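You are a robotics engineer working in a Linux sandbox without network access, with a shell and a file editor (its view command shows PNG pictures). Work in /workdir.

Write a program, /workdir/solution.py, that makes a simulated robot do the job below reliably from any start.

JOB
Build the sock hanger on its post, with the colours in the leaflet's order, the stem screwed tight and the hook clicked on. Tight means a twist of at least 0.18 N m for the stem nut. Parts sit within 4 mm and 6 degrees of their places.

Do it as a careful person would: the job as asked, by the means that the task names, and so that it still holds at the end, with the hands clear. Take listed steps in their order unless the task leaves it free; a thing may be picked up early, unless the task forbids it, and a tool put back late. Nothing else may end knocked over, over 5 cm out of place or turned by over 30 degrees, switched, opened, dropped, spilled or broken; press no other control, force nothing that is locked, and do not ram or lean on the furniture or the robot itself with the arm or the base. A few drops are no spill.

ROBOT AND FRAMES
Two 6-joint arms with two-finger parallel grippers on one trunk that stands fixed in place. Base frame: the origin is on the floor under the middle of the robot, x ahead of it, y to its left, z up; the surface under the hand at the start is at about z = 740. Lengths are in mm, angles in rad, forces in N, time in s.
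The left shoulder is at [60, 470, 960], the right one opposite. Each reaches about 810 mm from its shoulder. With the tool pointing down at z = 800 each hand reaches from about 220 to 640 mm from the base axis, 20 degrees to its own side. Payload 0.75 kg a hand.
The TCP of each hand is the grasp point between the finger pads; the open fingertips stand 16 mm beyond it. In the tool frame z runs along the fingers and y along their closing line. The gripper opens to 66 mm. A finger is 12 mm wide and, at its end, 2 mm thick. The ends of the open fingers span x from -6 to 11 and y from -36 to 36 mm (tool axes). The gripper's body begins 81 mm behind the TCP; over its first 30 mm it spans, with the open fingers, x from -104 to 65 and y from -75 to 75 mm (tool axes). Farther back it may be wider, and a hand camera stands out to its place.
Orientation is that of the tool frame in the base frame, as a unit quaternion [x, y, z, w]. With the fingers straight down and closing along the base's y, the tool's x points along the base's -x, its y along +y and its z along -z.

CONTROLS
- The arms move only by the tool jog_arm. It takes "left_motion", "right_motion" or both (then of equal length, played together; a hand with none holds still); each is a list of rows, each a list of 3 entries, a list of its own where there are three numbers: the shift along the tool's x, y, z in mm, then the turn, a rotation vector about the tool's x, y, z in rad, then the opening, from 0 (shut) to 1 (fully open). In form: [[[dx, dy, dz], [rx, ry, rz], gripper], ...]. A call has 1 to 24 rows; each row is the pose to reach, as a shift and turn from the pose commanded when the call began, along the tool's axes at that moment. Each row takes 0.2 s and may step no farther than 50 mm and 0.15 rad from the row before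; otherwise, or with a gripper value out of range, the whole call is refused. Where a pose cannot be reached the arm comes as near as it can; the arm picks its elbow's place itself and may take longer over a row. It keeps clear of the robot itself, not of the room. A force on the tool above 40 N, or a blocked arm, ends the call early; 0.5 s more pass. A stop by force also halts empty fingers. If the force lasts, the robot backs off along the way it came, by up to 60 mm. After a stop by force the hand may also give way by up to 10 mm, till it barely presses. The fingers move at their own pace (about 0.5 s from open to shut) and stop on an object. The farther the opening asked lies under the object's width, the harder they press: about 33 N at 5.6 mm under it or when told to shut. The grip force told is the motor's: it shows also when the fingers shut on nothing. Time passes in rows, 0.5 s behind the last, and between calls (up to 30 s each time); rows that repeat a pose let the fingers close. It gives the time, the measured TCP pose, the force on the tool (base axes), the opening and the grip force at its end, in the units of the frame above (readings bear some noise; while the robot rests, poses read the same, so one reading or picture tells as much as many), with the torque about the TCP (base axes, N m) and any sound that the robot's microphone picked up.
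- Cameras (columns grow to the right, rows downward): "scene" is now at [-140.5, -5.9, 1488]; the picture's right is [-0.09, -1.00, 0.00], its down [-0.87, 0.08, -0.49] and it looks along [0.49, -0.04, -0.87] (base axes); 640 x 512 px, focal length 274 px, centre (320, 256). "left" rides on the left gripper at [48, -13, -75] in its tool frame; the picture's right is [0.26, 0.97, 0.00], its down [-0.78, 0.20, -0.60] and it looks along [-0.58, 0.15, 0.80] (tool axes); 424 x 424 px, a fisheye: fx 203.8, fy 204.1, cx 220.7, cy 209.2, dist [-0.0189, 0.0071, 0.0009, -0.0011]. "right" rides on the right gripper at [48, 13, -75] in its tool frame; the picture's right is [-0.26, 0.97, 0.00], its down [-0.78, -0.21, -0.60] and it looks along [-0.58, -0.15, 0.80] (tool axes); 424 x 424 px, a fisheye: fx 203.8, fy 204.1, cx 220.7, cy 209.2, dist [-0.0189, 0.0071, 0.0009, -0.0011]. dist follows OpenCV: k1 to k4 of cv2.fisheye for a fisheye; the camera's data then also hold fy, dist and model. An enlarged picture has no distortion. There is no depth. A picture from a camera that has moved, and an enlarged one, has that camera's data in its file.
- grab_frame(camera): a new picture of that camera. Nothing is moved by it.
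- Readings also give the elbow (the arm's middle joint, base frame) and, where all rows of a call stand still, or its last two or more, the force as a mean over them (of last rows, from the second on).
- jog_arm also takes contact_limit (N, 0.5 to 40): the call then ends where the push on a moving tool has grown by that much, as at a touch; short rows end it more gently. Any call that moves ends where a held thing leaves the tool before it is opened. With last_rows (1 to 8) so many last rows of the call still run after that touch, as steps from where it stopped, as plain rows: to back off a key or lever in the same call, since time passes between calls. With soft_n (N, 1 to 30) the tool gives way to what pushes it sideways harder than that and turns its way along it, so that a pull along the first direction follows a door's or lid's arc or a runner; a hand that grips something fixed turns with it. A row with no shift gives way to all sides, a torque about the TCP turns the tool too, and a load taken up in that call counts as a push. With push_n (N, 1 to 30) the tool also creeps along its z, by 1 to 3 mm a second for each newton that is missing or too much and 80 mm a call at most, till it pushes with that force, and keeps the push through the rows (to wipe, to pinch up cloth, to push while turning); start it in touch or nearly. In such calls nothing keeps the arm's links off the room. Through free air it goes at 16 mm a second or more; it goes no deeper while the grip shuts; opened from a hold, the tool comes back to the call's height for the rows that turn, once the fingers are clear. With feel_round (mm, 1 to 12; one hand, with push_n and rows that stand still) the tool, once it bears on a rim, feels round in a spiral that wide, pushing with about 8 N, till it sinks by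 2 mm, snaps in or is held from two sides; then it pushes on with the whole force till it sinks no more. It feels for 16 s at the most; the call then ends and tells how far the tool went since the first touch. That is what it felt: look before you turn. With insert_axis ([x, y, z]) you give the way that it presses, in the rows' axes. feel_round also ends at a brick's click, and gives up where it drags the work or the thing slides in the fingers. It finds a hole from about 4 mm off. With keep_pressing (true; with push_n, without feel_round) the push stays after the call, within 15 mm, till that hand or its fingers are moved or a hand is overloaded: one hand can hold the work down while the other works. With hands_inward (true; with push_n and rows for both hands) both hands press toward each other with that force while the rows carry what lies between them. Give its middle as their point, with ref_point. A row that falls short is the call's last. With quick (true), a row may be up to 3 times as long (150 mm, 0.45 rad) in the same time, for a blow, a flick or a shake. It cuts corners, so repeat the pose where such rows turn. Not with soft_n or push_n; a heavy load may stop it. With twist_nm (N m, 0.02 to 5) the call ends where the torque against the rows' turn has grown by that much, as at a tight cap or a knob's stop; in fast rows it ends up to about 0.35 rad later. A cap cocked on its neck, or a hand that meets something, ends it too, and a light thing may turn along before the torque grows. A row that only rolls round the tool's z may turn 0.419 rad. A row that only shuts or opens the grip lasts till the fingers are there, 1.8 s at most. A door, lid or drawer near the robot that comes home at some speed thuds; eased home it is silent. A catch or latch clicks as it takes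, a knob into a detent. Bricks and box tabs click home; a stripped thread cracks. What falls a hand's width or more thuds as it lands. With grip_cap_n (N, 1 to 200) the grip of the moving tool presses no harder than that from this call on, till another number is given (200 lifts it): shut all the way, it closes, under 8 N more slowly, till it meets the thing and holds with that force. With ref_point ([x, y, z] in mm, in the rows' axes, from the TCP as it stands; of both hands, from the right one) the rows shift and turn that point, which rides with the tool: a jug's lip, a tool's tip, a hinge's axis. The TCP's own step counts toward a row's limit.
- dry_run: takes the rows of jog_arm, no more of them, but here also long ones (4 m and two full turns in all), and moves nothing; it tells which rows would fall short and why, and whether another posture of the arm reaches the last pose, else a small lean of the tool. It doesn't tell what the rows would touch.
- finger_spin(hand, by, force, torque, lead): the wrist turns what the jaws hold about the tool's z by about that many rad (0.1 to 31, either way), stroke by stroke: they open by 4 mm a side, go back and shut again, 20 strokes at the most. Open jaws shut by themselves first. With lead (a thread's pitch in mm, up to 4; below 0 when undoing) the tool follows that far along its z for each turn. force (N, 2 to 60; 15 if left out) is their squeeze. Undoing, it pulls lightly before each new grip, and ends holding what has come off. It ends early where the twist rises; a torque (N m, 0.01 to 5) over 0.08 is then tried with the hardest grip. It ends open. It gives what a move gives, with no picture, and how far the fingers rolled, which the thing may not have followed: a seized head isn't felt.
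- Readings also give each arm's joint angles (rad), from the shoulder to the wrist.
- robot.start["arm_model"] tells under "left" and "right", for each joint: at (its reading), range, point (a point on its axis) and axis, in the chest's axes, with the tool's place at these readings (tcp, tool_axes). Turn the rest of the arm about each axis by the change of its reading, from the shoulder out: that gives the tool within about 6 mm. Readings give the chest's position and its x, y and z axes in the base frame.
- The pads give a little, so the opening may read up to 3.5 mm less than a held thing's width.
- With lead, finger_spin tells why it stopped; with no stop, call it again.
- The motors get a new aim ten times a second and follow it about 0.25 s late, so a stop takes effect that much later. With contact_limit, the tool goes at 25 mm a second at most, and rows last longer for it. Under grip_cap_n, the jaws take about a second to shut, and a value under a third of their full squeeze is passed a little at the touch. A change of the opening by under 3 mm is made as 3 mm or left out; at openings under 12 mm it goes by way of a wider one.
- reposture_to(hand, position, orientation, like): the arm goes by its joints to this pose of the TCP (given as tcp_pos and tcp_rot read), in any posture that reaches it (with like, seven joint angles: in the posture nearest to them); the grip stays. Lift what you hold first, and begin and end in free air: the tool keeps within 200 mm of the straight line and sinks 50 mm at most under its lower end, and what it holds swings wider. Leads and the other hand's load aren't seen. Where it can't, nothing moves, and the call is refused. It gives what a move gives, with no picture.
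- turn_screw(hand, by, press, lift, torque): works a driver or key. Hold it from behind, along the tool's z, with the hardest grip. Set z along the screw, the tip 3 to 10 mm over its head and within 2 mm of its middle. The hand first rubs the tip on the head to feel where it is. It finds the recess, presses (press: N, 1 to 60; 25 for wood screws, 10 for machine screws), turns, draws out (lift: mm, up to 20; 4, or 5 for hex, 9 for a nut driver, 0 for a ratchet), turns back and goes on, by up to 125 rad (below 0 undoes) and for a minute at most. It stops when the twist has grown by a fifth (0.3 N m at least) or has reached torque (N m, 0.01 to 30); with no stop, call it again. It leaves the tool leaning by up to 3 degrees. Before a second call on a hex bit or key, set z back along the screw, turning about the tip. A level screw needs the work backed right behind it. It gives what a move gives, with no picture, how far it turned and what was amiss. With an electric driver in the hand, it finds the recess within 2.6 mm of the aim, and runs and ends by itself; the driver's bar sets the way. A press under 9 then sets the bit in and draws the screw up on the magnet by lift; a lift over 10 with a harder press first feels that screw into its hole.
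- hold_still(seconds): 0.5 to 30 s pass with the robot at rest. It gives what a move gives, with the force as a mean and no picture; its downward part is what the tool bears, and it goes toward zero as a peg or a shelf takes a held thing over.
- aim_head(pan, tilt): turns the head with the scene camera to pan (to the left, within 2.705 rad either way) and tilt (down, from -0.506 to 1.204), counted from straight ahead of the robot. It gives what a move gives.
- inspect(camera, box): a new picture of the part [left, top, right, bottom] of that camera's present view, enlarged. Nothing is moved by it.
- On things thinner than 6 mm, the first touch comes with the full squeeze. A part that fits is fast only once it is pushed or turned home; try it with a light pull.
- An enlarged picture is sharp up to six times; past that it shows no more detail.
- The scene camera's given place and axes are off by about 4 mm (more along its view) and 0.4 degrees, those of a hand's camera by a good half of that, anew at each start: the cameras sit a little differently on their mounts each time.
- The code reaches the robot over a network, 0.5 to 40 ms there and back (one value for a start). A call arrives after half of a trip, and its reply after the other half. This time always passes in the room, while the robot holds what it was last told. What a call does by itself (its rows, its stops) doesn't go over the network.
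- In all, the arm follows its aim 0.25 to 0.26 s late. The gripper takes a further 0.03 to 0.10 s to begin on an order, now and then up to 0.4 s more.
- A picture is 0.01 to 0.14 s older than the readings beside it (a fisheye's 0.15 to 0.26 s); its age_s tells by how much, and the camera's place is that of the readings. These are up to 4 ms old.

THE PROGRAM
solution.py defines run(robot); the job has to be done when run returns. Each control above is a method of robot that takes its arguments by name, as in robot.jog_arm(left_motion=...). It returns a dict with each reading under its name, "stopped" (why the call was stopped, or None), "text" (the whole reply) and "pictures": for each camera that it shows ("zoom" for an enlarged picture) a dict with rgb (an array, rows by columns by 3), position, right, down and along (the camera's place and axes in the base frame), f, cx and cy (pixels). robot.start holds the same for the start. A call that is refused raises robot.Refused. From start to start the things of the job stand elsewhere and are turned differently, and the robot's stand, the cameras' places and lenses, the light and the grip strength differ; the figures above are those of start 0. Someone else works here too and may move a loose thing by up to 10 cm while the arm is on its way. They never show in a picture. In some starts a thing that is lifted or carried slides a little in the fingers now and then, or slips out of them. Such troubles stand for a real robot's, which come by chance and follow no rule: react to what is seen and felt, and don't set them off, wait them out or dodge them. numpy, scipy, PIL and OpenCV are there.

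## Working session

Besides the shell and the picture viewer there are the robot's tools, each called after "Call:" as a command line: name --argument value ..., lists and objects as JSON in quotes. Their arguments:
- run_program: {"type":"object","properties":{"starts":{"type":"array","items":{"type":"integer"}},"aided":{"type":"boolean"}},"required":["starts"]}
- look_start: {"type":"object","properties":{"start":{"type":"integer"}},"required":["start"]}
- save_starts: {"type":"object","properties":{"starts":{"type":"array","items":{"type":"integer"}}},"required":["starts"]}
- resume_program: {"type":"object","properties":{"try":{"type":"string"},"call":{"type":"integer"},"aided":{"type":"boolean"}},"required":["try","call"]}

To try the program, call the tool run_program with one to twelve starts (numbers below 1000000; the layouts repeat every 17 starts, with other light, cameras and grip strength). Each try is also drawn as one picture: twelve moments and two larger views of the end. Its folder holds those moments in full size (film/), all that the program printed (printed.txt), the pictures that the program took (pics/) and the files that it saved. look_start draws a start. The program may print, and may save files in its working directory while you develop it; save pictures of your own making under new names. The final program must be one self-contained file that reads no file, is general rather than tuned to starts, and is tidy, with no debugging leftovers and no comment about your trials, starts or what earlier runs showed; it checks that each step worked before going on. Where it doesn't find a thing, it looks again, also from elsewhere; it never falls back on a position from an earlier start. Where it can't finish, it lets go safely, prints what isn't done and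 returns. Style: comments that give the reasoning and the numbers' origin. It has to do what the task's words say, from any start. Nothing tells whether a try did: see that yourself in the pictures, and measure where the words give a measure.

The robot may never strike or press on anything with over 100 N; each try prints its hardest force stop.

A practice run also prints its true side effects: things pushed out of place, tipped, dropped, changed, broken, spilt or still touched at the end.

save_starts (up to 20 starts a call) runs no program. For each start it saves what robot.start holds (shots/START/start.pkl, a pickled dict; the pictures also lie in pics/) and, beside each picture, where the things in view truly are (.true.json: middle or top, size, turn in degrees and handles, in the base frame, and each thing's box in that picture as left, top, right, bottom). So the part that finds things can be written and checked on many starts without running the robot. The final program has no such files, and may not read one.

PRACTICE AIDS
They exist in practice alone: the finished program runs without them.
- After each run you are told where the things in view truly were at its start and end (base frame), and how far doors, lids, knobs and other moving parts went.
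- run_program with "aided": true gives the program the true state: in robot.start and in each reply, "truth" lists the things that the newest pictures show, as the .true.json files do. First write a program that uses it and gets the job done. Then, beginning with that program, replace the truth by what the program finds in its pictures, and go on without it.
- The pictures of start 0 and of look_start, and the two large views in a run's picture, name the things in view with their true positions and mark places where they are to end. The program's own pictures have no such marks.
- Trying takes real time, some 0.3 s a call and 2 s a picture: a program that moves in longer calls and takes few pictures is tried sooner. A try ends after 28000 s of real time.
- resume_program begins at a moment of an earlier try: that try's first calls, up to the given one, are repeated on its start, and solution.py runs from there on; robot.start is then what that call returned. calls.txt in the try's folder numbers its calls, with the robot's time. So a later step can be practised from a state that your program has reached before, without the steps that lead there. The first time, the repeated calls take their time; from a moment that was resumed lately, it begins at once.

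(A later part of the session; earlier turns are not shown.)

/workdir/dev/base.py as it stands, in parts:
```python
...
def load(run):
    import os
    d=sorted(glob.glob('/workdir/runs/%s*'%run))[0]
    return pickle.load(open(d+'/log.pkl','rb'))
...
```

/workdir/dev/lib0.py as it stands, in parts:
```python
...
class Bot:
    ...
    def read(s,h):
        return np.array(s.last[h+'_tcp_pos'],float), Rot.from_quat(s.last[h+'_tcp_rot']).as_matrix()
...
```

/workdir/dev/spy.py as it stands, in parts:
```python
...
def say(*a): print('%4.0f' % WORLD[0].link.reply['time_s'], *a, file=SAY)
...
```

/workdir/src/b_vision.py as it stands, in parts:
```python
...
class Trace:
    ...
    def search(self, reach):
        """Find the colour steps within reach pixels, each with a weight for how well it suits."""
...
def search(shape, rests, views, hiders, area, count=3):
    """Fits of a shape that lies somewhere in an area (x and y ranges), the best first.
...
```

```bash
cd /workdir; grep -n "disc\|stem nut\|hook" runs/023_start105/say.txt | head -20; awk 'NR>=128' runs/023_start105/say.txt | grep -v "twists\|frictions" | cut -c1-175 | head -110
```

```text
13:  55 plan disc right [0,13/+0t] 2.4 
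14:  64 sight disc 2 0.81 [-1.56  0.27  0.99] mm [ 0.2  -0.7  -0.01] deg
16:  85 plan hook right [0,13/-0t] 2.8 
17:  92 sight hook 2 0.79 [-1.22  0.12  1.71] mm [-0.81 -1.48  0.42] deg
134: 716 plan disc right [0,13/+14o] 0.5 
135: 724 sight disc 2 0.79 [ 2.64  0.74 -2.18] mm [-0.89 -0.4  -0.01] deg
141: 761 TROUBLE the cameras do not find the disc over its seat
156: 836   seated disc False [0.01 0.   0.53] mm [ -0.   0. 110.] deg
160: 862   seated disc False [0.01 0.   0.53] mm [ -0.   0. 110.] deg
164: 883   seated disc False [0.01 0.   0.53] mm [ -0.   0. 110.] deg
168: 905   seated disc False [0.01 0.   0.53] mm [ -0.   0. 110.] deg
169: 905 TROUBLE the disc is not all the way down
171: 922   seated disc False [0.01 0.   0.53] mm [ -0.   0. 110.] deg
175: 941   seated disc False [0.01 0.   0.53] mm [ -0.   0. 110.] deg
179: 963   seated disc False [0.01 0.   0.53] mm [ -0.   0. 110.] deg
183: 986   seated disc False [0.01 0.   0.53] mm [ -0.   0. 110.] deg
184: 986 TROUBLE the disc is not all the way down
186:1004   seated disc False [0.01 0.   0.53] mm [ -0.   0. 110.] deg
190:1024   seated disc False [0.01 0.   0.53] mm [ -0.   0. 110.] deg
194:1046   seated disc False [0.01 0.   0.53] mm [ -0.   0. 110.] deg
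 692 measure [0.78 0.76 0.64 0.71] [ 98 142  80 116] tool [0.41 0.18 0.14] mm [ 0.03 -0.02  0.11] deg part [0.24 0.77 0.19] mm [ 0.59 -0.9  -0.65] deg
 698 measure [0.77 0.75 0.61 0.71] [ 69 136  78 101] tool [ 0.08 -0.22 -0.54] mm [ 0.16 -0.12 -0.03] deg part [0.16 0.34 0.16] mm [ 0.   -0.12  0.06] deg
 709   deep [-0.24  0.24 11.29] mm [-0.01 -0.19  0.04] deg
 710 measure [0.77 0.77 0.69 0.68] [100  89  76  65] tool [ 0.15  0.45 -0.15] mm [-0.31  0.38 -0.13] deg part [ 0.06 -0.13  0.42] mm [ 0.05  0.32 -0.44] deg
 716 measure [0.75 0.77 0.65 0.71] [ 88 105  88  70] tool [-0.32 -0.21  0.84] mm [ 0.13 -0.24 -0.26] deg part [ 0.24  0.27 -4.28] mm [-2.36 -0.07  0.02] deg
 716   seated pink peg arm True [0.38 0.19 0.47] mm [-1.73  1.62  0.05] deg
 716 plan disc right [0,13/+14o] 0.5 
 724 sight disc 2 0.79 [ 2.64  0.74 -2.18] mm [-0.89 -0.4  -0.01] deg
 730 close right width 26.8 [0.96 1.13 0.87] mm [-0.17  0.11 -0.1 ] deg
 732 way 6 [0.25 0.27 0.27 0.29 0.32 0.33 0.56 0.58 0.61]
 745 watch [  0  15 200 -90] 2.3
 755 measure [0.74 0.17 0.   0.55] [129 186   0  40] tool [-4.68 -0.94  2.95] mm [ 1.61 -1.48  0.03] deg part [1.1  1.97 1.09] mm [0.43 0.26 0.13] deg
 761 measure [0.72 0.18 0.   0.48] [129 184   0  25] tool [-11.55  -3.06   2.95] mm [-0.92 -1.2  -0.01] deg part [-0.12 -0.54  0.05] mm [-0.11  0.05 -0.04] deg
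 761 TROUBLE the cameras do not find the disc over its seat
 778 way 11 [0.3  0.37 0.41 0.43 0.64 0.64 0.65]
 788 watch [270  15 200   0] 2.3
 795 measure [0.77 0.59 0.   0.54] [129 193   0  44] tool [1.14 0.82 1.57] mm [-0.43 -0.48  0.03] deg part [ 1.07 -0.33  0.31] mm [ 0.03 -0.22 -0.08] deg
 801 measure [0.78 0.69 0.   0.56] [129 192   0  27] tool [ 0.17 -1.08 -0.66] mm [-0.3  -0.31  0.  ] deg part [-0.19  0.26 -0.35] mm [0.   0.1  0.03] deg
 806   deep [ 0.11 -0.49 23.39] mm [ -0.07   0.18 110.08] deg
 807 measure [0.79 0.66 0.   0.  ] [129 190   0   0] tool [ 0.16 -0.1  -0.12] mm [-0.27  0.01  0.  ] deg part [ 0.35 -0.13  0.2 ] mm [-0.03 -0.13 -0.03] deg
 828   felt right_elbow: [258.9, -307.0, 1124.9]
right joints allow a turn about the tool's z of: [0.349, -5.585]
the right tool went since the first touch: [-1.9, 0.7, -0.5]
chest position: [-0.1, 0.2, 959.9]
chest axes: [[1.0, 0.0, 0.0002], [0.0, 1.0, 0.0], [-0.0002, 0.0, 1.0]]
head pan, tilt: [-0.103, 1.056]
 829 measure [0.79 0.75 0.   0.54] [111 141   0  29] tool [ 0.01 -0.3  -0.58] mm [ 0.02 -0.82  0.33] deg part [-0.19 -0.62  0.24] mm [-1.73  1.05 -0.02] deg
 836 measure [0.77 0.69 0.   0.41] [160 170   0  29] tool [-0.52  0.82 -0.5 ] mm [ 0.18  0.62 -0.05] deg part [ 0.14 -0.86 -0.08] mm [-0.33 -0.54 -0.89] deg
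 836   seated disc False [0.01 0.   0.53] mm [ -0.   0. 110.] deg
 850 watch [285  35 200 -90] 2.3
 856 measure [0.7  0.66 0.43 0.43] [154 153  17  34] tool [-0.77 -0.97  0.64] mm [ 0.88 -1.26 -0.61] deg part [ 0.04 -0.75 -0.35] mm [-0.24 -0.37  1.33] deg
 862 measure [0.69 0.69 0.41 0.43] [172 154  31  36] tool [-0.76 -0.45  0.05] mm [ 0.34 -0.4  -0.44] deg part [-0.04 -0.93 -0.81] mm [ 0.45 -0.39  1.6 ] deg
 862   seated disc False [0.01 0.   0.53] mm [ -0.   0. 110.] deg
 870 watch [285  35 200 -90] 2.3
 876 measure [0.71 0.67 0.48 0.45] [157 152  18  34] tool [-0.89 -0.67  0.39] mm [ 1.14 -1.17 -0.44] deg part [ 0.04 -0.69 -0.4 ] mm [ 0.01 -0.31  1.77] deg
 883 measure [0.7  0.7  0.39 0.42] [174 153  31  36] tool [-0.53 -0.24 -0.84] mm [ 0.85 -0.51 -0.3 ] deg part [-0.07 -0.91 -1.02] mm [ 0.92 -0.36  2.31] deg
 883   seated disc False [0.01 0.   0.53] mm [ -0.   0. 110.] deg
 890 watch [285  35 200 -90] 2.3
 896 measure [0.71 0.68 0.48 0.44] [161 154  24  36] tool [-0.82 -0.79  0.47] mm [ 1.13 -0.99 -0.09] deg part [-0.16 -0.76 -0.45] mm [-0.04 -0.22  0.99] deg
 905 measure [0.7  0.68 0.39 0.42] [177 153  33  36] tool [-0.48  0.25 -0.59] mm [ 0.46 -0.33 -0.32] deg part [-0.12 -0.99 -0.9 ] mm [ 0.43 -0.12  1.16] deg
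 905   seated disc False [0.01 0.   0.53] mm [ -0.   0. 110.] deg
 905 TROUBLE the disc is not all the way down
 922 measure [0.62 0.72 0.2  0.34] [19 67  2  4] tool [ 3.55 -2.68  4.41] mm [-0.65  0.52 -3.63] deg part [ 0.15 -0.66 -0.71] mm [ 0.23 -0.02  0.41] deg
 922   seated disc False [0.01 0.   0.53] mm [ -0.   0. 110.] deg
 929 watch [285  35 200 -90] 2.3
 935 measure [0.69 0.7  0.46 0.46] [153 154  16  33] tool [-1.19 -0.83  0.56] mm [ 0.76 -1.19 -0.03] deg part [-0.13 -0.62 -0.39] mm [-0.37 -0.29  2.7 ] deg
 941 measure [0.71 0.67 0.41 0.43] [167 156  29  36] tool [-0.79 -0.43  0.67] mm [ 1.03 -0.87 -0.5 ] deg part [ 0.12 -0.61 -0.47] mm [ 0.14 -0.49 -0.27] deg
 941   seated disc False [0.01 0.   0.53] mm [ -0.   0. 110.] deg
 949 watch [285  35 200 -90] 2.3
 955 measure [0.7  0.68 0.49 0.38] [148 152  18  34] tool [-0.86 -0.47  0.16] mm [ 0.72 -1.02 -0.43] deg part [ 0.14 -0.5  -0.66] mm [-0.47 -0.17  1.86] deg
 963 measure [0.71 0.67 0.41 0.42] [171 153  34  36] tool [-0.38 -0.05 -0.48] mm [ 0.61 -0.57 -0.58] deg part [ 0.13 -0.78 -0.99] mm [ 0.69 -0.42  2.54] deg
 963   seated disc False [0.01 0.   0.53] mm [ -0.   0. 110.] deg
 970 watch [285  35 200 -90] 2.3
 977 measure [0.7  0.2  0.49 0.16] [142 151  17  31] tool [-0.91 -0.12 -0.26] mm [ 1.13 -1.07 -0.22] deg part [ 0.77  0.65 -2.74] mm [ 0.54 -0.36 -2.92] deg
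 986 measure [0.7  0.67 0.4  0.43] [172 154  31  36] tool [-0.35  0.03 -0.76] mm [ 0.39 -0.46 -0.5 ] deg part [-0.13 -1.01 -0.89] mm [ 0.45 -0.25  1.8 ] deg
 986   seated disc False [0.01 0.   0.53] mm [ -0.   0. 110.] deg
 986 TROUBLE the disc is not all the way down
1004 measure [0.44 0.72 0.   0.34] [ 7 65  0  4] tool [ 3.03 -1.32  5.41] mm [-0.61 -0.7  -0.36] deg part [ 0.12 -0.62 -0.64] mm [ 0.52 -0.05  0.15] deg
1004   seated disc False [0.01 0.   0.53] mm [ -0.   0. 110.] deg
1010 watch [285  35 200 -90] 2.3
1016 measure [0.7  0.71 0.48 0.42] [152 153  17  37] tool [-1.01 -0.69  0.45] mm [ 0.88 -1.12 -0.39] deg part [-0.13 -0.74 -0.54] mm [-0.24 -0.34  2.63] deg
1024 measure [0.7  0.67 0.41 0.42] [171 153  30  36] tool [-0.82 -0.29 -0.27] mm [ 0.03 -0.3  -0.58] deg part [-0.12 -0.98 -0.7 ] mm [ 0.03 -0.18 -0.36] deg
1024   seated disc False [0.01 0.   0.53] mm [ -0.   0. 110.] deg
1031 watch [285  35 200 -90] 2.3
1037 measure [0.69 0.67 0.44 0.37] [156 153  19  35] tool [-0.84 -0.58  0.35] mm [ 1.   -1.14 -0.49] deg part [ 0.06 -0.52 -0.73] mm [-0.13 -0.25  0.41] deg
1046 measure [0.7  0.68 0.4  0.43] [171 155  31  36] tool [-0.35  0.22 -0.68] mm [ 0.72 -0.53 -0.45] deg part [ 0.1  -0.73 -1.  ] mm [ 0.78 -0.38  2.3 ] deg
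1046   seated disc False [0.01 0.   0.53] mm [ -0.   0. 110.] deg
1053 watch [285  35 200 -90] 2.3
1059 measure [0.7  0.66 0.47 0.43] [155 153  23  34] tool [-0.75 -0.62  0.72] mm [ 1.18 -1.03 -0.29] deg part [ 0.19 -0.43 -0.43] mm [ 0.01 -0.27  1.49] deg
1068 measure [0.71 0.67 0.39 0.43] [170 153  33  36] tool [-0.28  0.22 -0.71] mm [ 0.53 -0.34 -0.08] deg part [-0.27 -0.72 -0.92] mm [ 0.55 -0.15  1.07] deg
1068   seated disc False [0.01 0.   0.53] mm [ -0.   0. 110.] deg
1068 TROUBLE the disc is not all the way down
1085 measure [0.   0.72 0.   0.34] [ 0 65  0  4] tool [7.17 1.08 4.16] mm [ 0.26  0.48 -0.88] deg part [ 0.33  0.09 -1.32] mm [-0.32 -0.13  0.19] deg
1085   seated disc False [0.01 0.   0.53] mm [ -0.   0. 110.] deg
1091 watch [285  35 200 -90] 2.3
1097 measure [0.7  0.71 0.51 0.45] [152 157  16  34] tool [-1.1  -0.75  0.6 ] mm [ 0.83 -1.16  0.02] deg part [-0.26 -0.4  -0.29] mm [-0.28 -0.44  2.82] deg
1106 measure [0.7  0.68 0.42 0.44] [171 154  36  37] tool [ 0.95  0.6  -1.34] mm [-0.04  0.1  -1.05] deg part [ 0.29 -0.38 -0.67] mm [ 1.07 -0.39 -0.4 ] deg
1106   seated disc False [-0.26 -0.4   0.25] mm [ -0.58  -0.05 112.83] deg
1115 watch [270  15 200   0] 2.2
1122 measure [0.71 0.61 0.44 0.34] [160 168  22  39] tool [-0.98 -0.05  1.21] mm [ 0.09 -1.43  0.1 ] deg part [-0.02 -0.08  0.33] mm [-0.21  0.42 -0.68] deg
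1129 measure [0.7  0.63 0.5  0.36] [186 173  37  40] tool [-1.14  0.21  1.61] mm [ 0.3  -0.78  0.33] deg part [0.16 0.04 0.45] mm [-0.15  0.41 -1.93] deg
1129   seated disc False [-0.26 -0.4   0.25] mm [ -0.58  -0.05 112.83] deg
1138 watch [270  15 200   0] 2.2
1144 measure [0.69 0.6  0.52 0.38] [150 168  12  40] tool [-1.11  0.51  1.14] mm [-0.3  -1.54  0.29] deg part [-0.08  0.21  0.52] mm [-0.46  0.47  0.35] deg
1155 measure [0.7  0.61 0.51 0.36] [165 173  28  40] tool [ 0.19  0.01 -0.  ] mm [ 0.94  0.23 -0.05] deg part [ 0.1  -0.1  -0.41] mm [ 0.63 -0.07  0.16] deg
1155   seated disc True [-0.24 -0.3   0.36] mm [ -0.08   0.04 113.33] deg
1155 plan stem nut right [-1,33/+64t] 1.8 
1162 sight stem nut 2 0.75 [-2.97  0.97  0.43] mm [ 0.47 -0.21  0.38] deg
1169 close right width 25.9 [-0.38 -1.64  1.09] mm [ 0.32 -0.01  0.09] deg
1171 way 7 [0.28 0.28 0.28 0.28 0.28 0.28 0.34 0.37 0.64 0.74 0.94 1.04]
1183 watch [345  15 200  90] 1.7
1191 measure [0.75 0.76 0.73 0.65 0.59 0.27] [181 214 162 157  33  31] tool [0.41 0.64 0.45] mm [ 1.24 -0.18  0.4 ] deg part [0.34 0.68 0.88] mm [ 0.59  0.04 -0.02] deg
1197 measure [0.75 0.75 0.75 0.65 0.53 0.28] [178 207 157 158  19  17] tool [-0.21 -0.37 -0.01] mm [-0.07 -0.18 -0.13] deg part [-0.41  0.31  0.  ] mm [ 0.3   0.18 -0.01] deg
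1203   deep [-0.52 -0.34  7.48] mm [ 0.14  0.51 69.8 ] deg
1204 measure [0.74 0.73 0.76 0.64 0.27 0.23] [178 202 150 149   4   3] tool [-0.39 -0.13  0.48] mm [-0.26 -0.46 -0.62] deg part [0.82 0.28 0.07] mm [ 0.12 -0.57  0.01] deg
1210 measure [0.74 0.75 0.73 0.61 0.   0.26] [156 236 152 150   0   3] tool [-0.16  0.6  -0.22] mm [-1.07  0.57  0.38] deg part [ 0.42 -0.28 -0.19] mm [-0.59 -0.92  0.25] deg
1222 stroke right 17 lean 35 left 7.9
1442 watch [270  15 200   0] 3.2
1448 measure [0.67 0.7  0.69 0.67 0.69 0.12] [102 140 145 153  31   1] tool [-0.36 -0.46 -1.39] mm [ 0.21 -1.03  1.12] deg part [-0.36 -0.5  -0.48] mm [0.63 0.16 1.06] deg
1448   seated stem nut True [-0.36 -0.5  -0.47] mm [0.64 0.17 1.05] deg
1448 plan hook right [0,12/-0t] 0.5 
1454 sight hook 2 0.80 [-2.06  0.72  0.6 ] mm [ 0.14 -1.36 -0.69] deg
1460 close right width 17.0 [0.17 0.21 0.47] mm [-0.21 -0.01 -0.03] deg
1462 way 9 [0.21 0.22 0.22 0.22 0.23 0.23 0.23 0.29 0.4  0.4  0.78 0.79 1.03]
1474 watch [270  15 200 -90] 3.3
1479 measure [0.46 0.55 0.63 0.72 0.55 0.75] [ 99 157  52 171  10 142] tool [-0.39 -0.89  2.72] mm [-0.7  -0.18 -1.29] deg part [-0.19  0.8   1.91] mm [-0.39 -0.01 -0.29] deg
1483 measure [0.44 0.41 0.62 0.64 0.23 0.72] [113 162  38 152   2 145] tool [ 0.1  -0.95 -1.33] mm [ 0.46 -0.09 -0.1 ] deg part [ 0.21  0.83 -0.44] mm [0.26 0.01 0.06] deg
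1483 TROUBLE the cameras do not find the hook over its seat
1495 way 9 [0.21 0.22 0.22 0.22 0.23 0.23 0.26 0.31 0.33 0.34 0.83 0.88 0.95]
1496 watch [270  15 200 -90] 3.2
```

```bash
cd /workdir; export OMP_NUM_THREADS=1 OPENBLAS_NUM_THREADS=1; python3 - <<'E'
exec(open('/workdir/dev/base.py').read())
L=load('023_start105'); E=[e for e in L if e['tag']=='measure']
print([(i,e['name']) for i,e in enumerate(E) if e['name'] in('disc','hook') and i%2==0][:4], [(i) for i,e in enumerate(E) if e['name']=='hook'])
E
python3 dev/showm.py 023_start105 -28,-27,-26,-25 1 2
```

```text
[(84, 'disc'), (86, 'disc'), (88, 'disc'), (90, 'disc')] [162, 163, 164, 165, 166, 167, 168, 169, 170, 171, 172, 173, 174, 175, 176, 177, 178, 179, 180, 181, 182, 183, 184, 185]
186
```

View /workdir/pics/m.png

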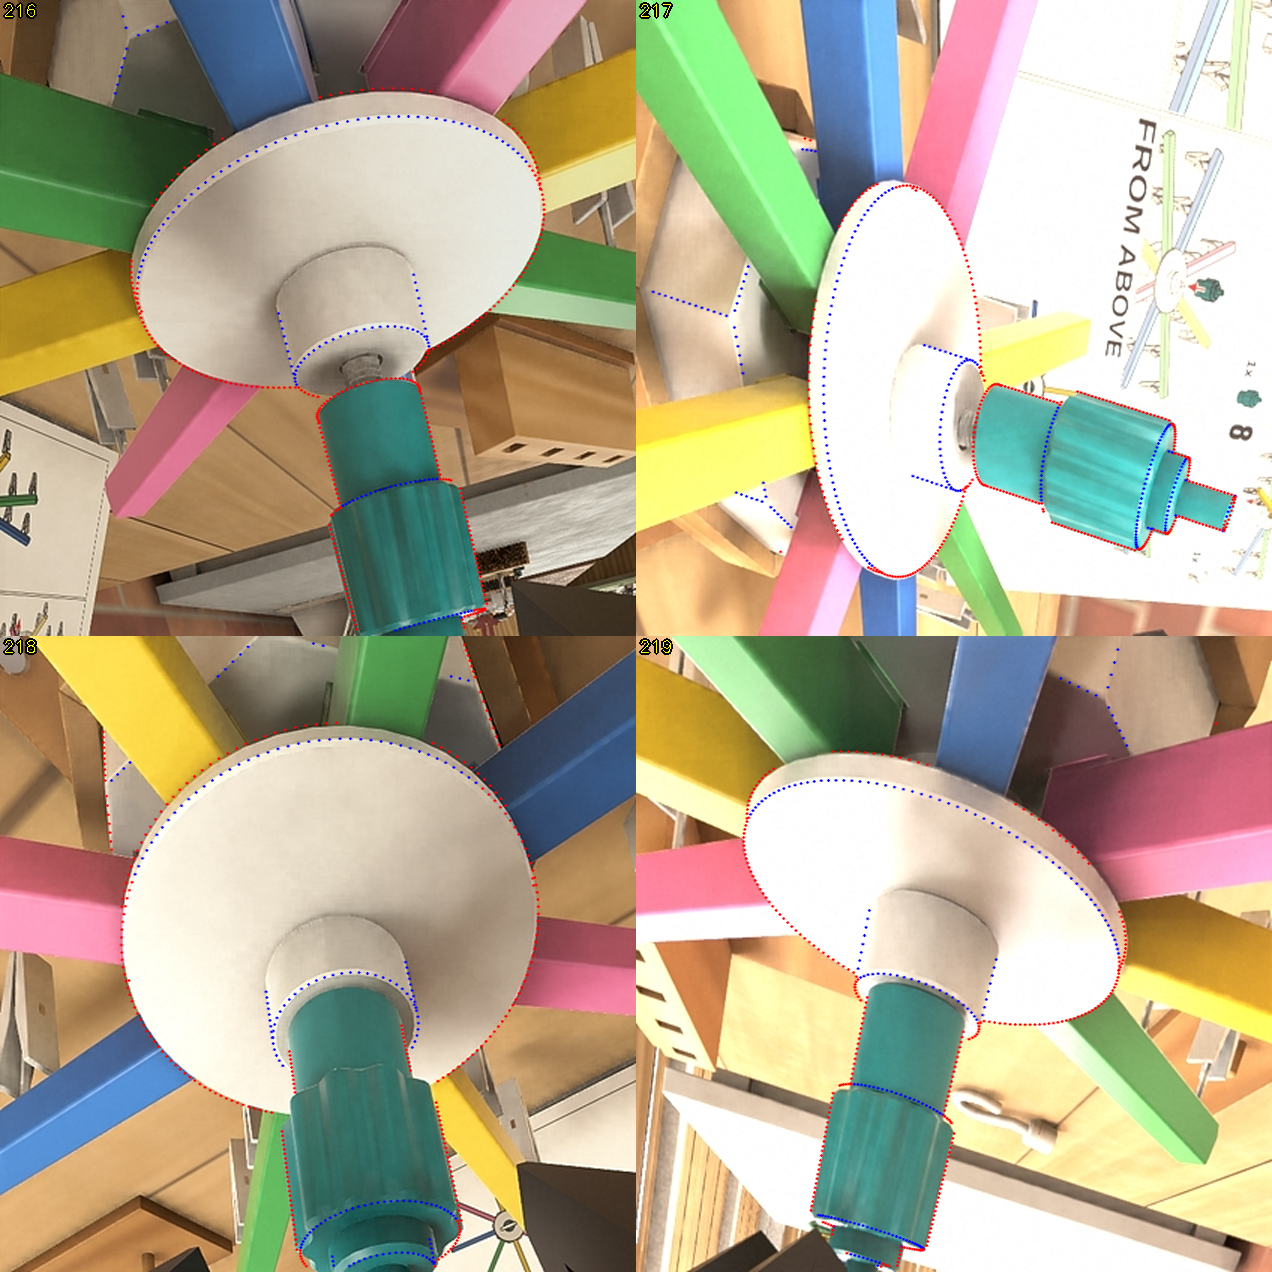

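```bash
cd /workdir; export OMP_NUM_THREADS=1 OPENBLAS_NUM_THREADS=1; python3 dev/showm.py 023_start105 162,163,165,84,85,89 0.8 3
```

```text
186
```

View /workdir/pics/m.png

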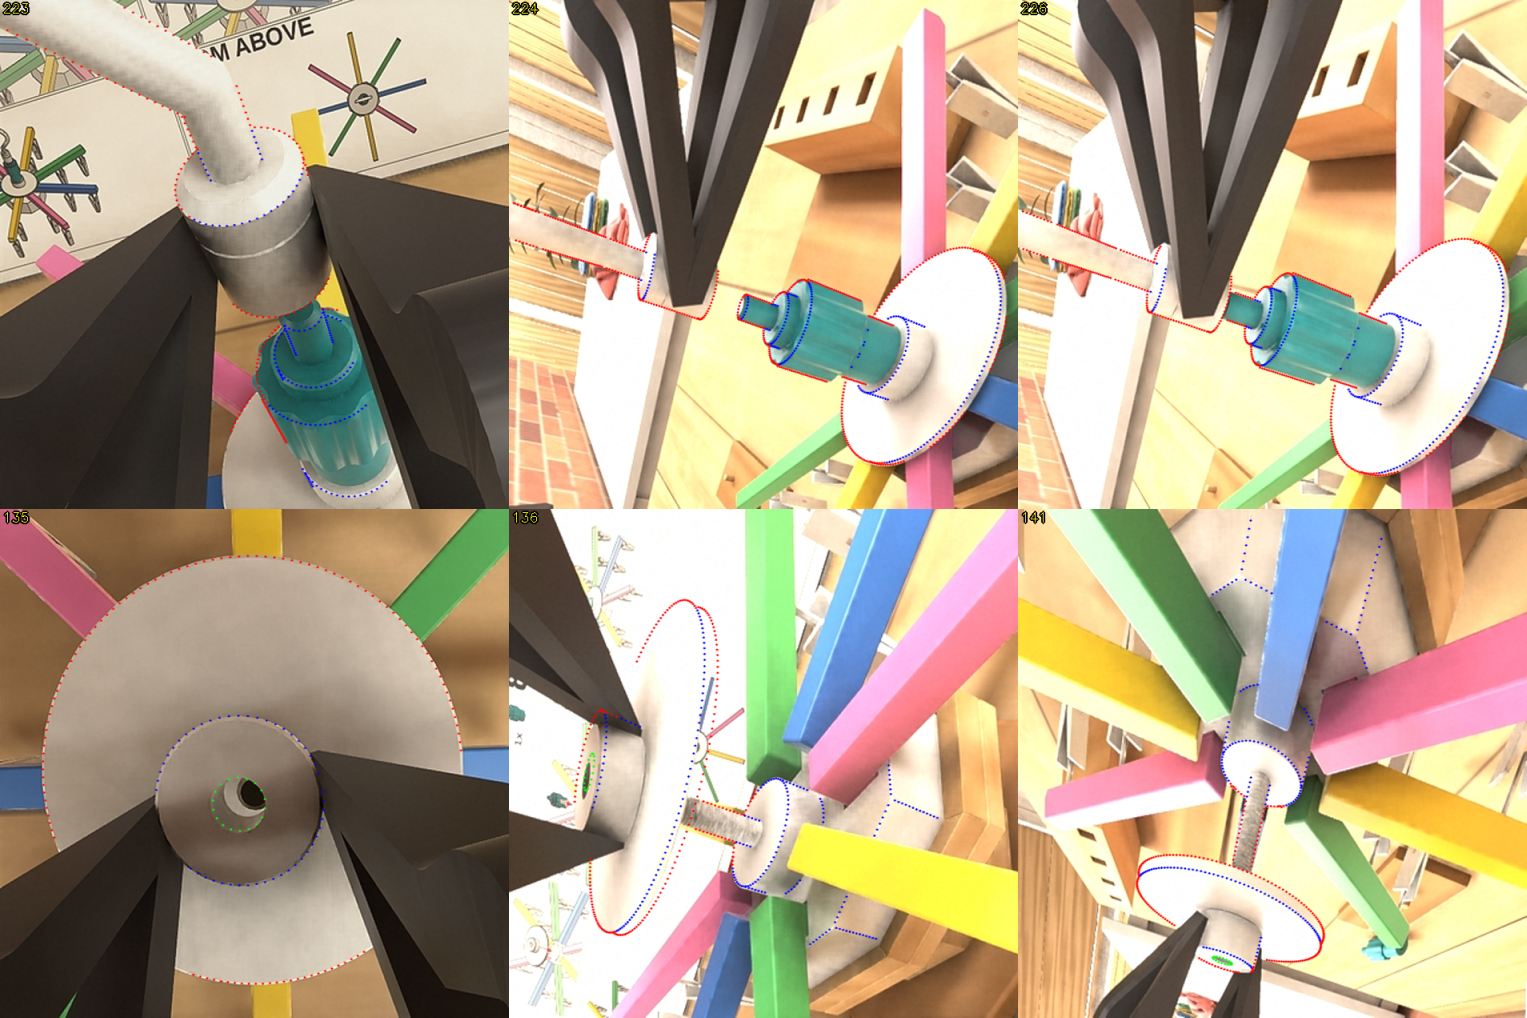

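```bash
cd /workdir; export OMP_NUM_THREADS=1 OPENBLAS_NUM_THREADS=1; cat dev/ed.py; python3 - <<'E'
import re,glob,numpy as np
for f in sorted(glob.glob('/workdir/runs/0[12]*/say.txt')):
    for l in open(f):
        m=re.search(r'part \[(.*?)\] mm \[(.*?)\] deg',l)
        if m:
            a,b=(np.array(x.split(),float) for x in m.groups())
            if np.abs(b).max()>5 or np.abs(a[:2]).max()>4: print(f[14:28],l.strip()[:170])
        m=re.search(r'sight .*? \[(.*?)\] mm \[(.*?)\] deg',l)
        if m:
            a,b=(np.array(x.split(),float) for x in m.groups())
            if np.abs(a).max()>9: print(f[14:28],l.strip()[:170])
E
```

```text
def sub(p,*pairs):
    p='/workdir/'+p; s=open(p).read()
    for a,b in pairs:
        assert s.count(a)==1,(p,a,s.count(a))
        s=s.replace(a,b)
    open(p,'w').write(s)
def between(p,a,b,new):
    p='/workdir/'+p; s=open(p).read(); i=s.index(a); j=len(s) if b is None else s.index(b,i)
    open(p,'w').write(s[:i]+new+s[j:])
018_start9/say 109 sight stem nut 2 0.59 [-10.1    1.19   1.63] mm [-6.56 -1.96 -1.64] deg
021_start1/say 613 measure [0.08 0.02 0.   0.47 0.   0.74 0.   0.  ] [256  88   0 167   0  57   0   0] tool [-4.29  0.3  -9.58] mm [ 1.69 -0.23 -0.74] deg part [7.8  2.45 7.62] mm [-1.6
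023_start104/s 424 measure [0.78 0.54 0.76 0.7 ] [112  69 203 192] tool [-0.15 -0.79  0.1 ] mm [0.19 0.75 0.17] deg part [-7.36  0.07 -0.27] mm [-0.67 -0.09 -0.39] deg
023_start111/s 618 measure [0.78 0.71 0.74 0.62] [116 103 160 132] tool [-0.02  0.74 -2.08] mm [-0.5   0.57 -0.39] deg part [ 8.03  7.22 -6.11] mm [ 2.26 -2.86  1.63] deg
023_start111/s 636 measure [0.7  0.75 0.62 0.56] [ 46 102 111  81] tool [ 0.21  0.   -0.22] mm [-0.14  0.38  0.28] deg part [-3.36 -4.47  1.53] mm [-8.12  7.53  0.42] deg
023_start111/s 671 measure [0.49 0.77 0.64 0.57] [  8 157 118  74] tool [-0.57  0.97  0.02] mm [0.26 0.27 0.56] deg part [-2.91 -3.11  0.36] mm [-5.38  4.91  0.19] deg
```

```bash
cd /workdir; python3 - <<'E'
import pickle
s=pickle.load(open('shots/17/start.pkl','rb'))
print([(j['range']) for j in s['arm_model']['left']['joints']] if 'joints' in s['arm_model']['left'] else s['arm_model']['left'])
E
python3 - <<'E'
import re,glob,numpy as np
rows=[]
for f in sorted(glob.glob('/workdir/runs/023*/say.txt')):
    name=''
    for l in open(f):
        m=re.search(r'plan (\w+ ?\w*)',l)
        if m: name='arm' if 'peg' in l else m.group(1).split()[0]
        m=re.search(r'measure \[(.*?)\] \[(.*?)\]',l)
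        if m:
            a,b=(np.array(x.split(),float).reshape(-1,2) for x in m.groups()); rows.append((name,a,b))
for n in ('arm','disc','stem','hook'):
    R=[r for r in rows if r[0]==n]
    A=np.array([np.r_[a[0],(a[1:]*(b[1:]+5)).sum(0)/(b[1:].sum(0)+5),b[0],b[1:].sum(0)] for _,a,b in R])
    print(n,len(R)); print(np.percentile(A,[0,5,25,50],axis=0).round(2))
E
```

```text
{'at': [0.9341, 0.41504, 0.0, 1.15244, 0.00017, 1.58999, 0.92747], 'range': [[-3.05433, 3.05433], [-1.81514, 1.22173], [0.0, 0.0], [0.03491, 3.10669], [-3.05433, 3.05433], [-1.8326, 2.19911], [-3.05433, 3.05433]], 'point': [[60.0, 470.0, -48.0], [60.0, 470.0, 0.0], [60.0, 470.0, 0.0], [164.3, 328.9, 250.5], [283.2, 168.1, 251.2], [342.7, 87.7, 251.6], [341.7, 89.0, 146.8]], 'axis': [[0.0, 0.0, -1.0], [0.804, 0.5946, 0.0], [0.0, 0.0, 0.0], [0.804, 0.5946, 0.0], [-0.5946, 0.804, -0.0034], [0.804, 0.5946, -0.0002], [0.0095, -0.0125, 0.9999]], 'slides': [False, False, False, False, False, False, False], 'tcp': [340.9, 90.2, 51.8], 'tool_axes': [[-0.9999, 0.0057, 0.0088], [0.0058, 0.9999, 0.0124], [-0.0087, 0.0125, -0.9999]]}
arm 169
[[0.00e+00 4.00e-01 9.00e-02 4.80e-01 0.00e+00 6.00e+01 9.00e+00 4.30e+01]
 [5.60e-01 5.80e-01 4.60e-01 6.00e-01 3.24e+01 7.40e+01 1.84e+01 8.52e+01]
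 [6.60e-01 7.20e-01 7.00e-01 6.60e-01 4.60e+01 9.50e+01 9.00e+01 1.45e+02]
 [7.10e-01 7.60e-01 7.50e-01 7.00e-01 7.60e+01 1.11e+02 1.69e+02 1.99e+02]]
disc 44
[[0.000e+00 1.700e-01 0.000e+00 0.000e+00 0.000e+00 6.500e+01 0.000e+00
  0.000e+00]
 [6.300e-01 2.600e-01 0.000e+00 5.000e-02 3.160e+01 7.810e+01 0.000e+00
  3.150e+00]
 [7.000e-01 6.600e-01 0.000e+00 3.800e-01 1.290e+02 1.530e+02 0.000e+00
  2.900e+01]
 [7.100e-01 6.800e-01 4.000e-01 4.300e-01 1.525e+02 1.545e+02 1.700e+01
  3.400e+01]]
stem 15
[[  0.5    0.59   0.49   0.6   98.   116.    81.   147.  ]
 [  0.51   0.65   0.58   0.61  98.7  132.8   85.2  148.4 ]
 [  0.59   0.7    0.66   0.65 101.   176.5  133.   152.  ]
 [  0.74   0.75   0.7    0.7  115.   189.   154.   156.  ]]
hook 21
[[  0.43   0.41   0.5    0.69  67.   110.    24.   195.  ]
 [  0.43   0.44   0.51   0.69  69.   122.    33.   197.  ]
 [  0.45   0.46   0.61   0.7  102.   129.    45.   242.  ]
 [  0.46   0.55   0.63   0.73 104.   161.    62.   297.  ]]
```

```bash
cd /workdir; grep -n -B7 -A12 "^ 618 measure" runs/023_start111/say.txt | cut -c1-190; grep -n -B6 -A2 "^ 424 measure" runs/023_start104/say.txt | cut -c1-190
```

```text
113- 586 measure [0.75 0.58 0.78 0.69] [ 94 110 158 147] tool [-0.39  0.63 -0.1 ] mm [ 0.01  0.05 -0.55] deg part [-0.55  0.26  0.37] mm [-0.03 -0.74 -0.04] deg
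114- 586   seated yellow peg arm True [ 0.55 -0.27  0.37] mm [ 0.04  0.74 -0.03] deg
115- 586 plan pink peg arm right [3,9/+35t] 3.5 
116- 601 sight pink peg arm 1 0.74 [-6.55 -1.67  6.16] mm [-0.89  0.38 -0.3 ] deg
117- 607 close right width 10.7 [-0.79 -0.17  0.25] mm [-0.12 -0.13  0.04] deg
118- 609 way 13 [1.92 1.92 2.72 2.72]
119- 612 watch [285  15 200 -90] 3.4
120: 618 measure [0.78 0.71 0.74 0.62] [116 103 160 132] tool [-0.02  0.74 -2.08] mm [-0.5   0.57 -0.39] deg part [ 8.03  7.22 -6.11] mm [ 2.26 -2.86  1.63] deg
121- 624 measure [0.73 0.75 0.76 0.65] [103 119 130 123] tool [-0.43 -0.21  1.16] mm [ 0.23 -0.36  0.15] deg part [ 0.36  0.42 -1.06] mm [-0.18 -0.01 -0.05] deg
122- 636   deep [ 5.55  1.16 17.7 ] mm [-0.27 -1.17  0.05] deg
123- 636 measure [0.7  0.75 0.62 0.56] [ 46 102 111  81] tool [ 0.21  0.   -0.22] mm [-0.14  0.38  0.28] deg part [-3.36 -4.47  1.53] mm [-8.12  7.53  0.42] deg
124- 639 way 9 [1.94 1.94 2.74 2.74]
125- 646 watch [300  15 200   0] 2.5
126- 654 measure [0.68 0.75 0.69 0.7 ] [ 62 186 144 125] tool [-0.1   0.73 -0.81] mm [-0.24  0.29 -0.08] deg part [ 0.01  0.76 -0.28] mm [ 0.33  0.22 -0.17] deg
127- 659 measure [0.53 0.76 0.69 0.58] [ 57 186 133 121] tool [ 0.1  -0.03  0.11] mm [-0.08 -0.2  -0.06] deg part [ 0.01  0.39 -0.26] mm [ 0.07 -0.14 -0.61] deg
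128- 670   deep [ 3.94 -0.85 15.66] mm [-0.24 -0.85  0.16] deg
129- 671 measure [0.49 0.77 0.64 0.57] [  8 157 118  74] tool [-0.57  0.97  0.02] mm [0.26 0.27 0.56] deg part [-2.91 -3.11  0.36] mm [-5.38  4.91  0.19] deg
130- 678 measure [0.54 0.79 0.39 0.6 ] [ 14 142 119  43] tool [-0.76  0.49  1.23] mm [ 0.58 -1.05 -0.41] deg part [-1.27  1.11 -6.23] mm [-2.03  0.37  1.77] deg
131- 678   seated pink peg arm True [0.06 1.78 0.57] mm [-1.15  1.71  1.76] deg
132- 678 plan pink peg arm right [3,9/-15o] 1.8 
77- 382 way 0 [0.91 0.91 1.11 1.13 1.27 1.27 1.47 1.49 1.71 1.71]
78- 396 watch [270  15 240 -90] 3.4
79- 402 measure [0.57 0.63 0.78 0.73] [149 111 243 232] tool [-0.23  0.27  1.08] mm [0.38 0.45 0.03] deg part [-2.18  0.85 -0.57] mm [ 0.41  0.81 -0.11] deg
80- 407 measure [0.53 0.76 0.78 0.71] [148  99 214 196] tool [ 0.21 -0.44  0.12] mm [0.2  0.12 0.14] deg part [-0.17  0.22 -0.53] mm [-0.02  0.09  0.09] deg
81- 413 measure [0.56 0.74 0.78 0.71] [148 103 217 201] tool [-0.2   0.17 -0.05] mm [ 0.06 -0.03  0.04] deg part [ 0.17 -0.01  0.17] mm [ 0.07 -0.07 -0.07] deg
82- 424   deep [-0.65 -1.3   5.1 ] mm [ 0.31 -0.25 -0.  ] deg
83: 424 measure [0.78 0.54 0.76 0.7 ] [112  69 203 192] tool [-0.15 -0.79  0.1 ] mm [0.19 0.75 0.17] deg part [-7.36  0.07 -0.27] mm [-0.67 -0.09 -0.39] deg
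84- 431 measure [0.77 0.65 0.78 0.71] [ 92  90 228 199] tool [ 0.33 -0.   -1.02] mm [-0.74 -0.58  0.19] deg part [-0.47 -0.28  0.19] mm [-0.12 -1.57 -0.15] deg
85- 431   seated yellow peg arm True [0.48 0.28 0.18] mm [ 0.13  1.57 -0.14] deg
```

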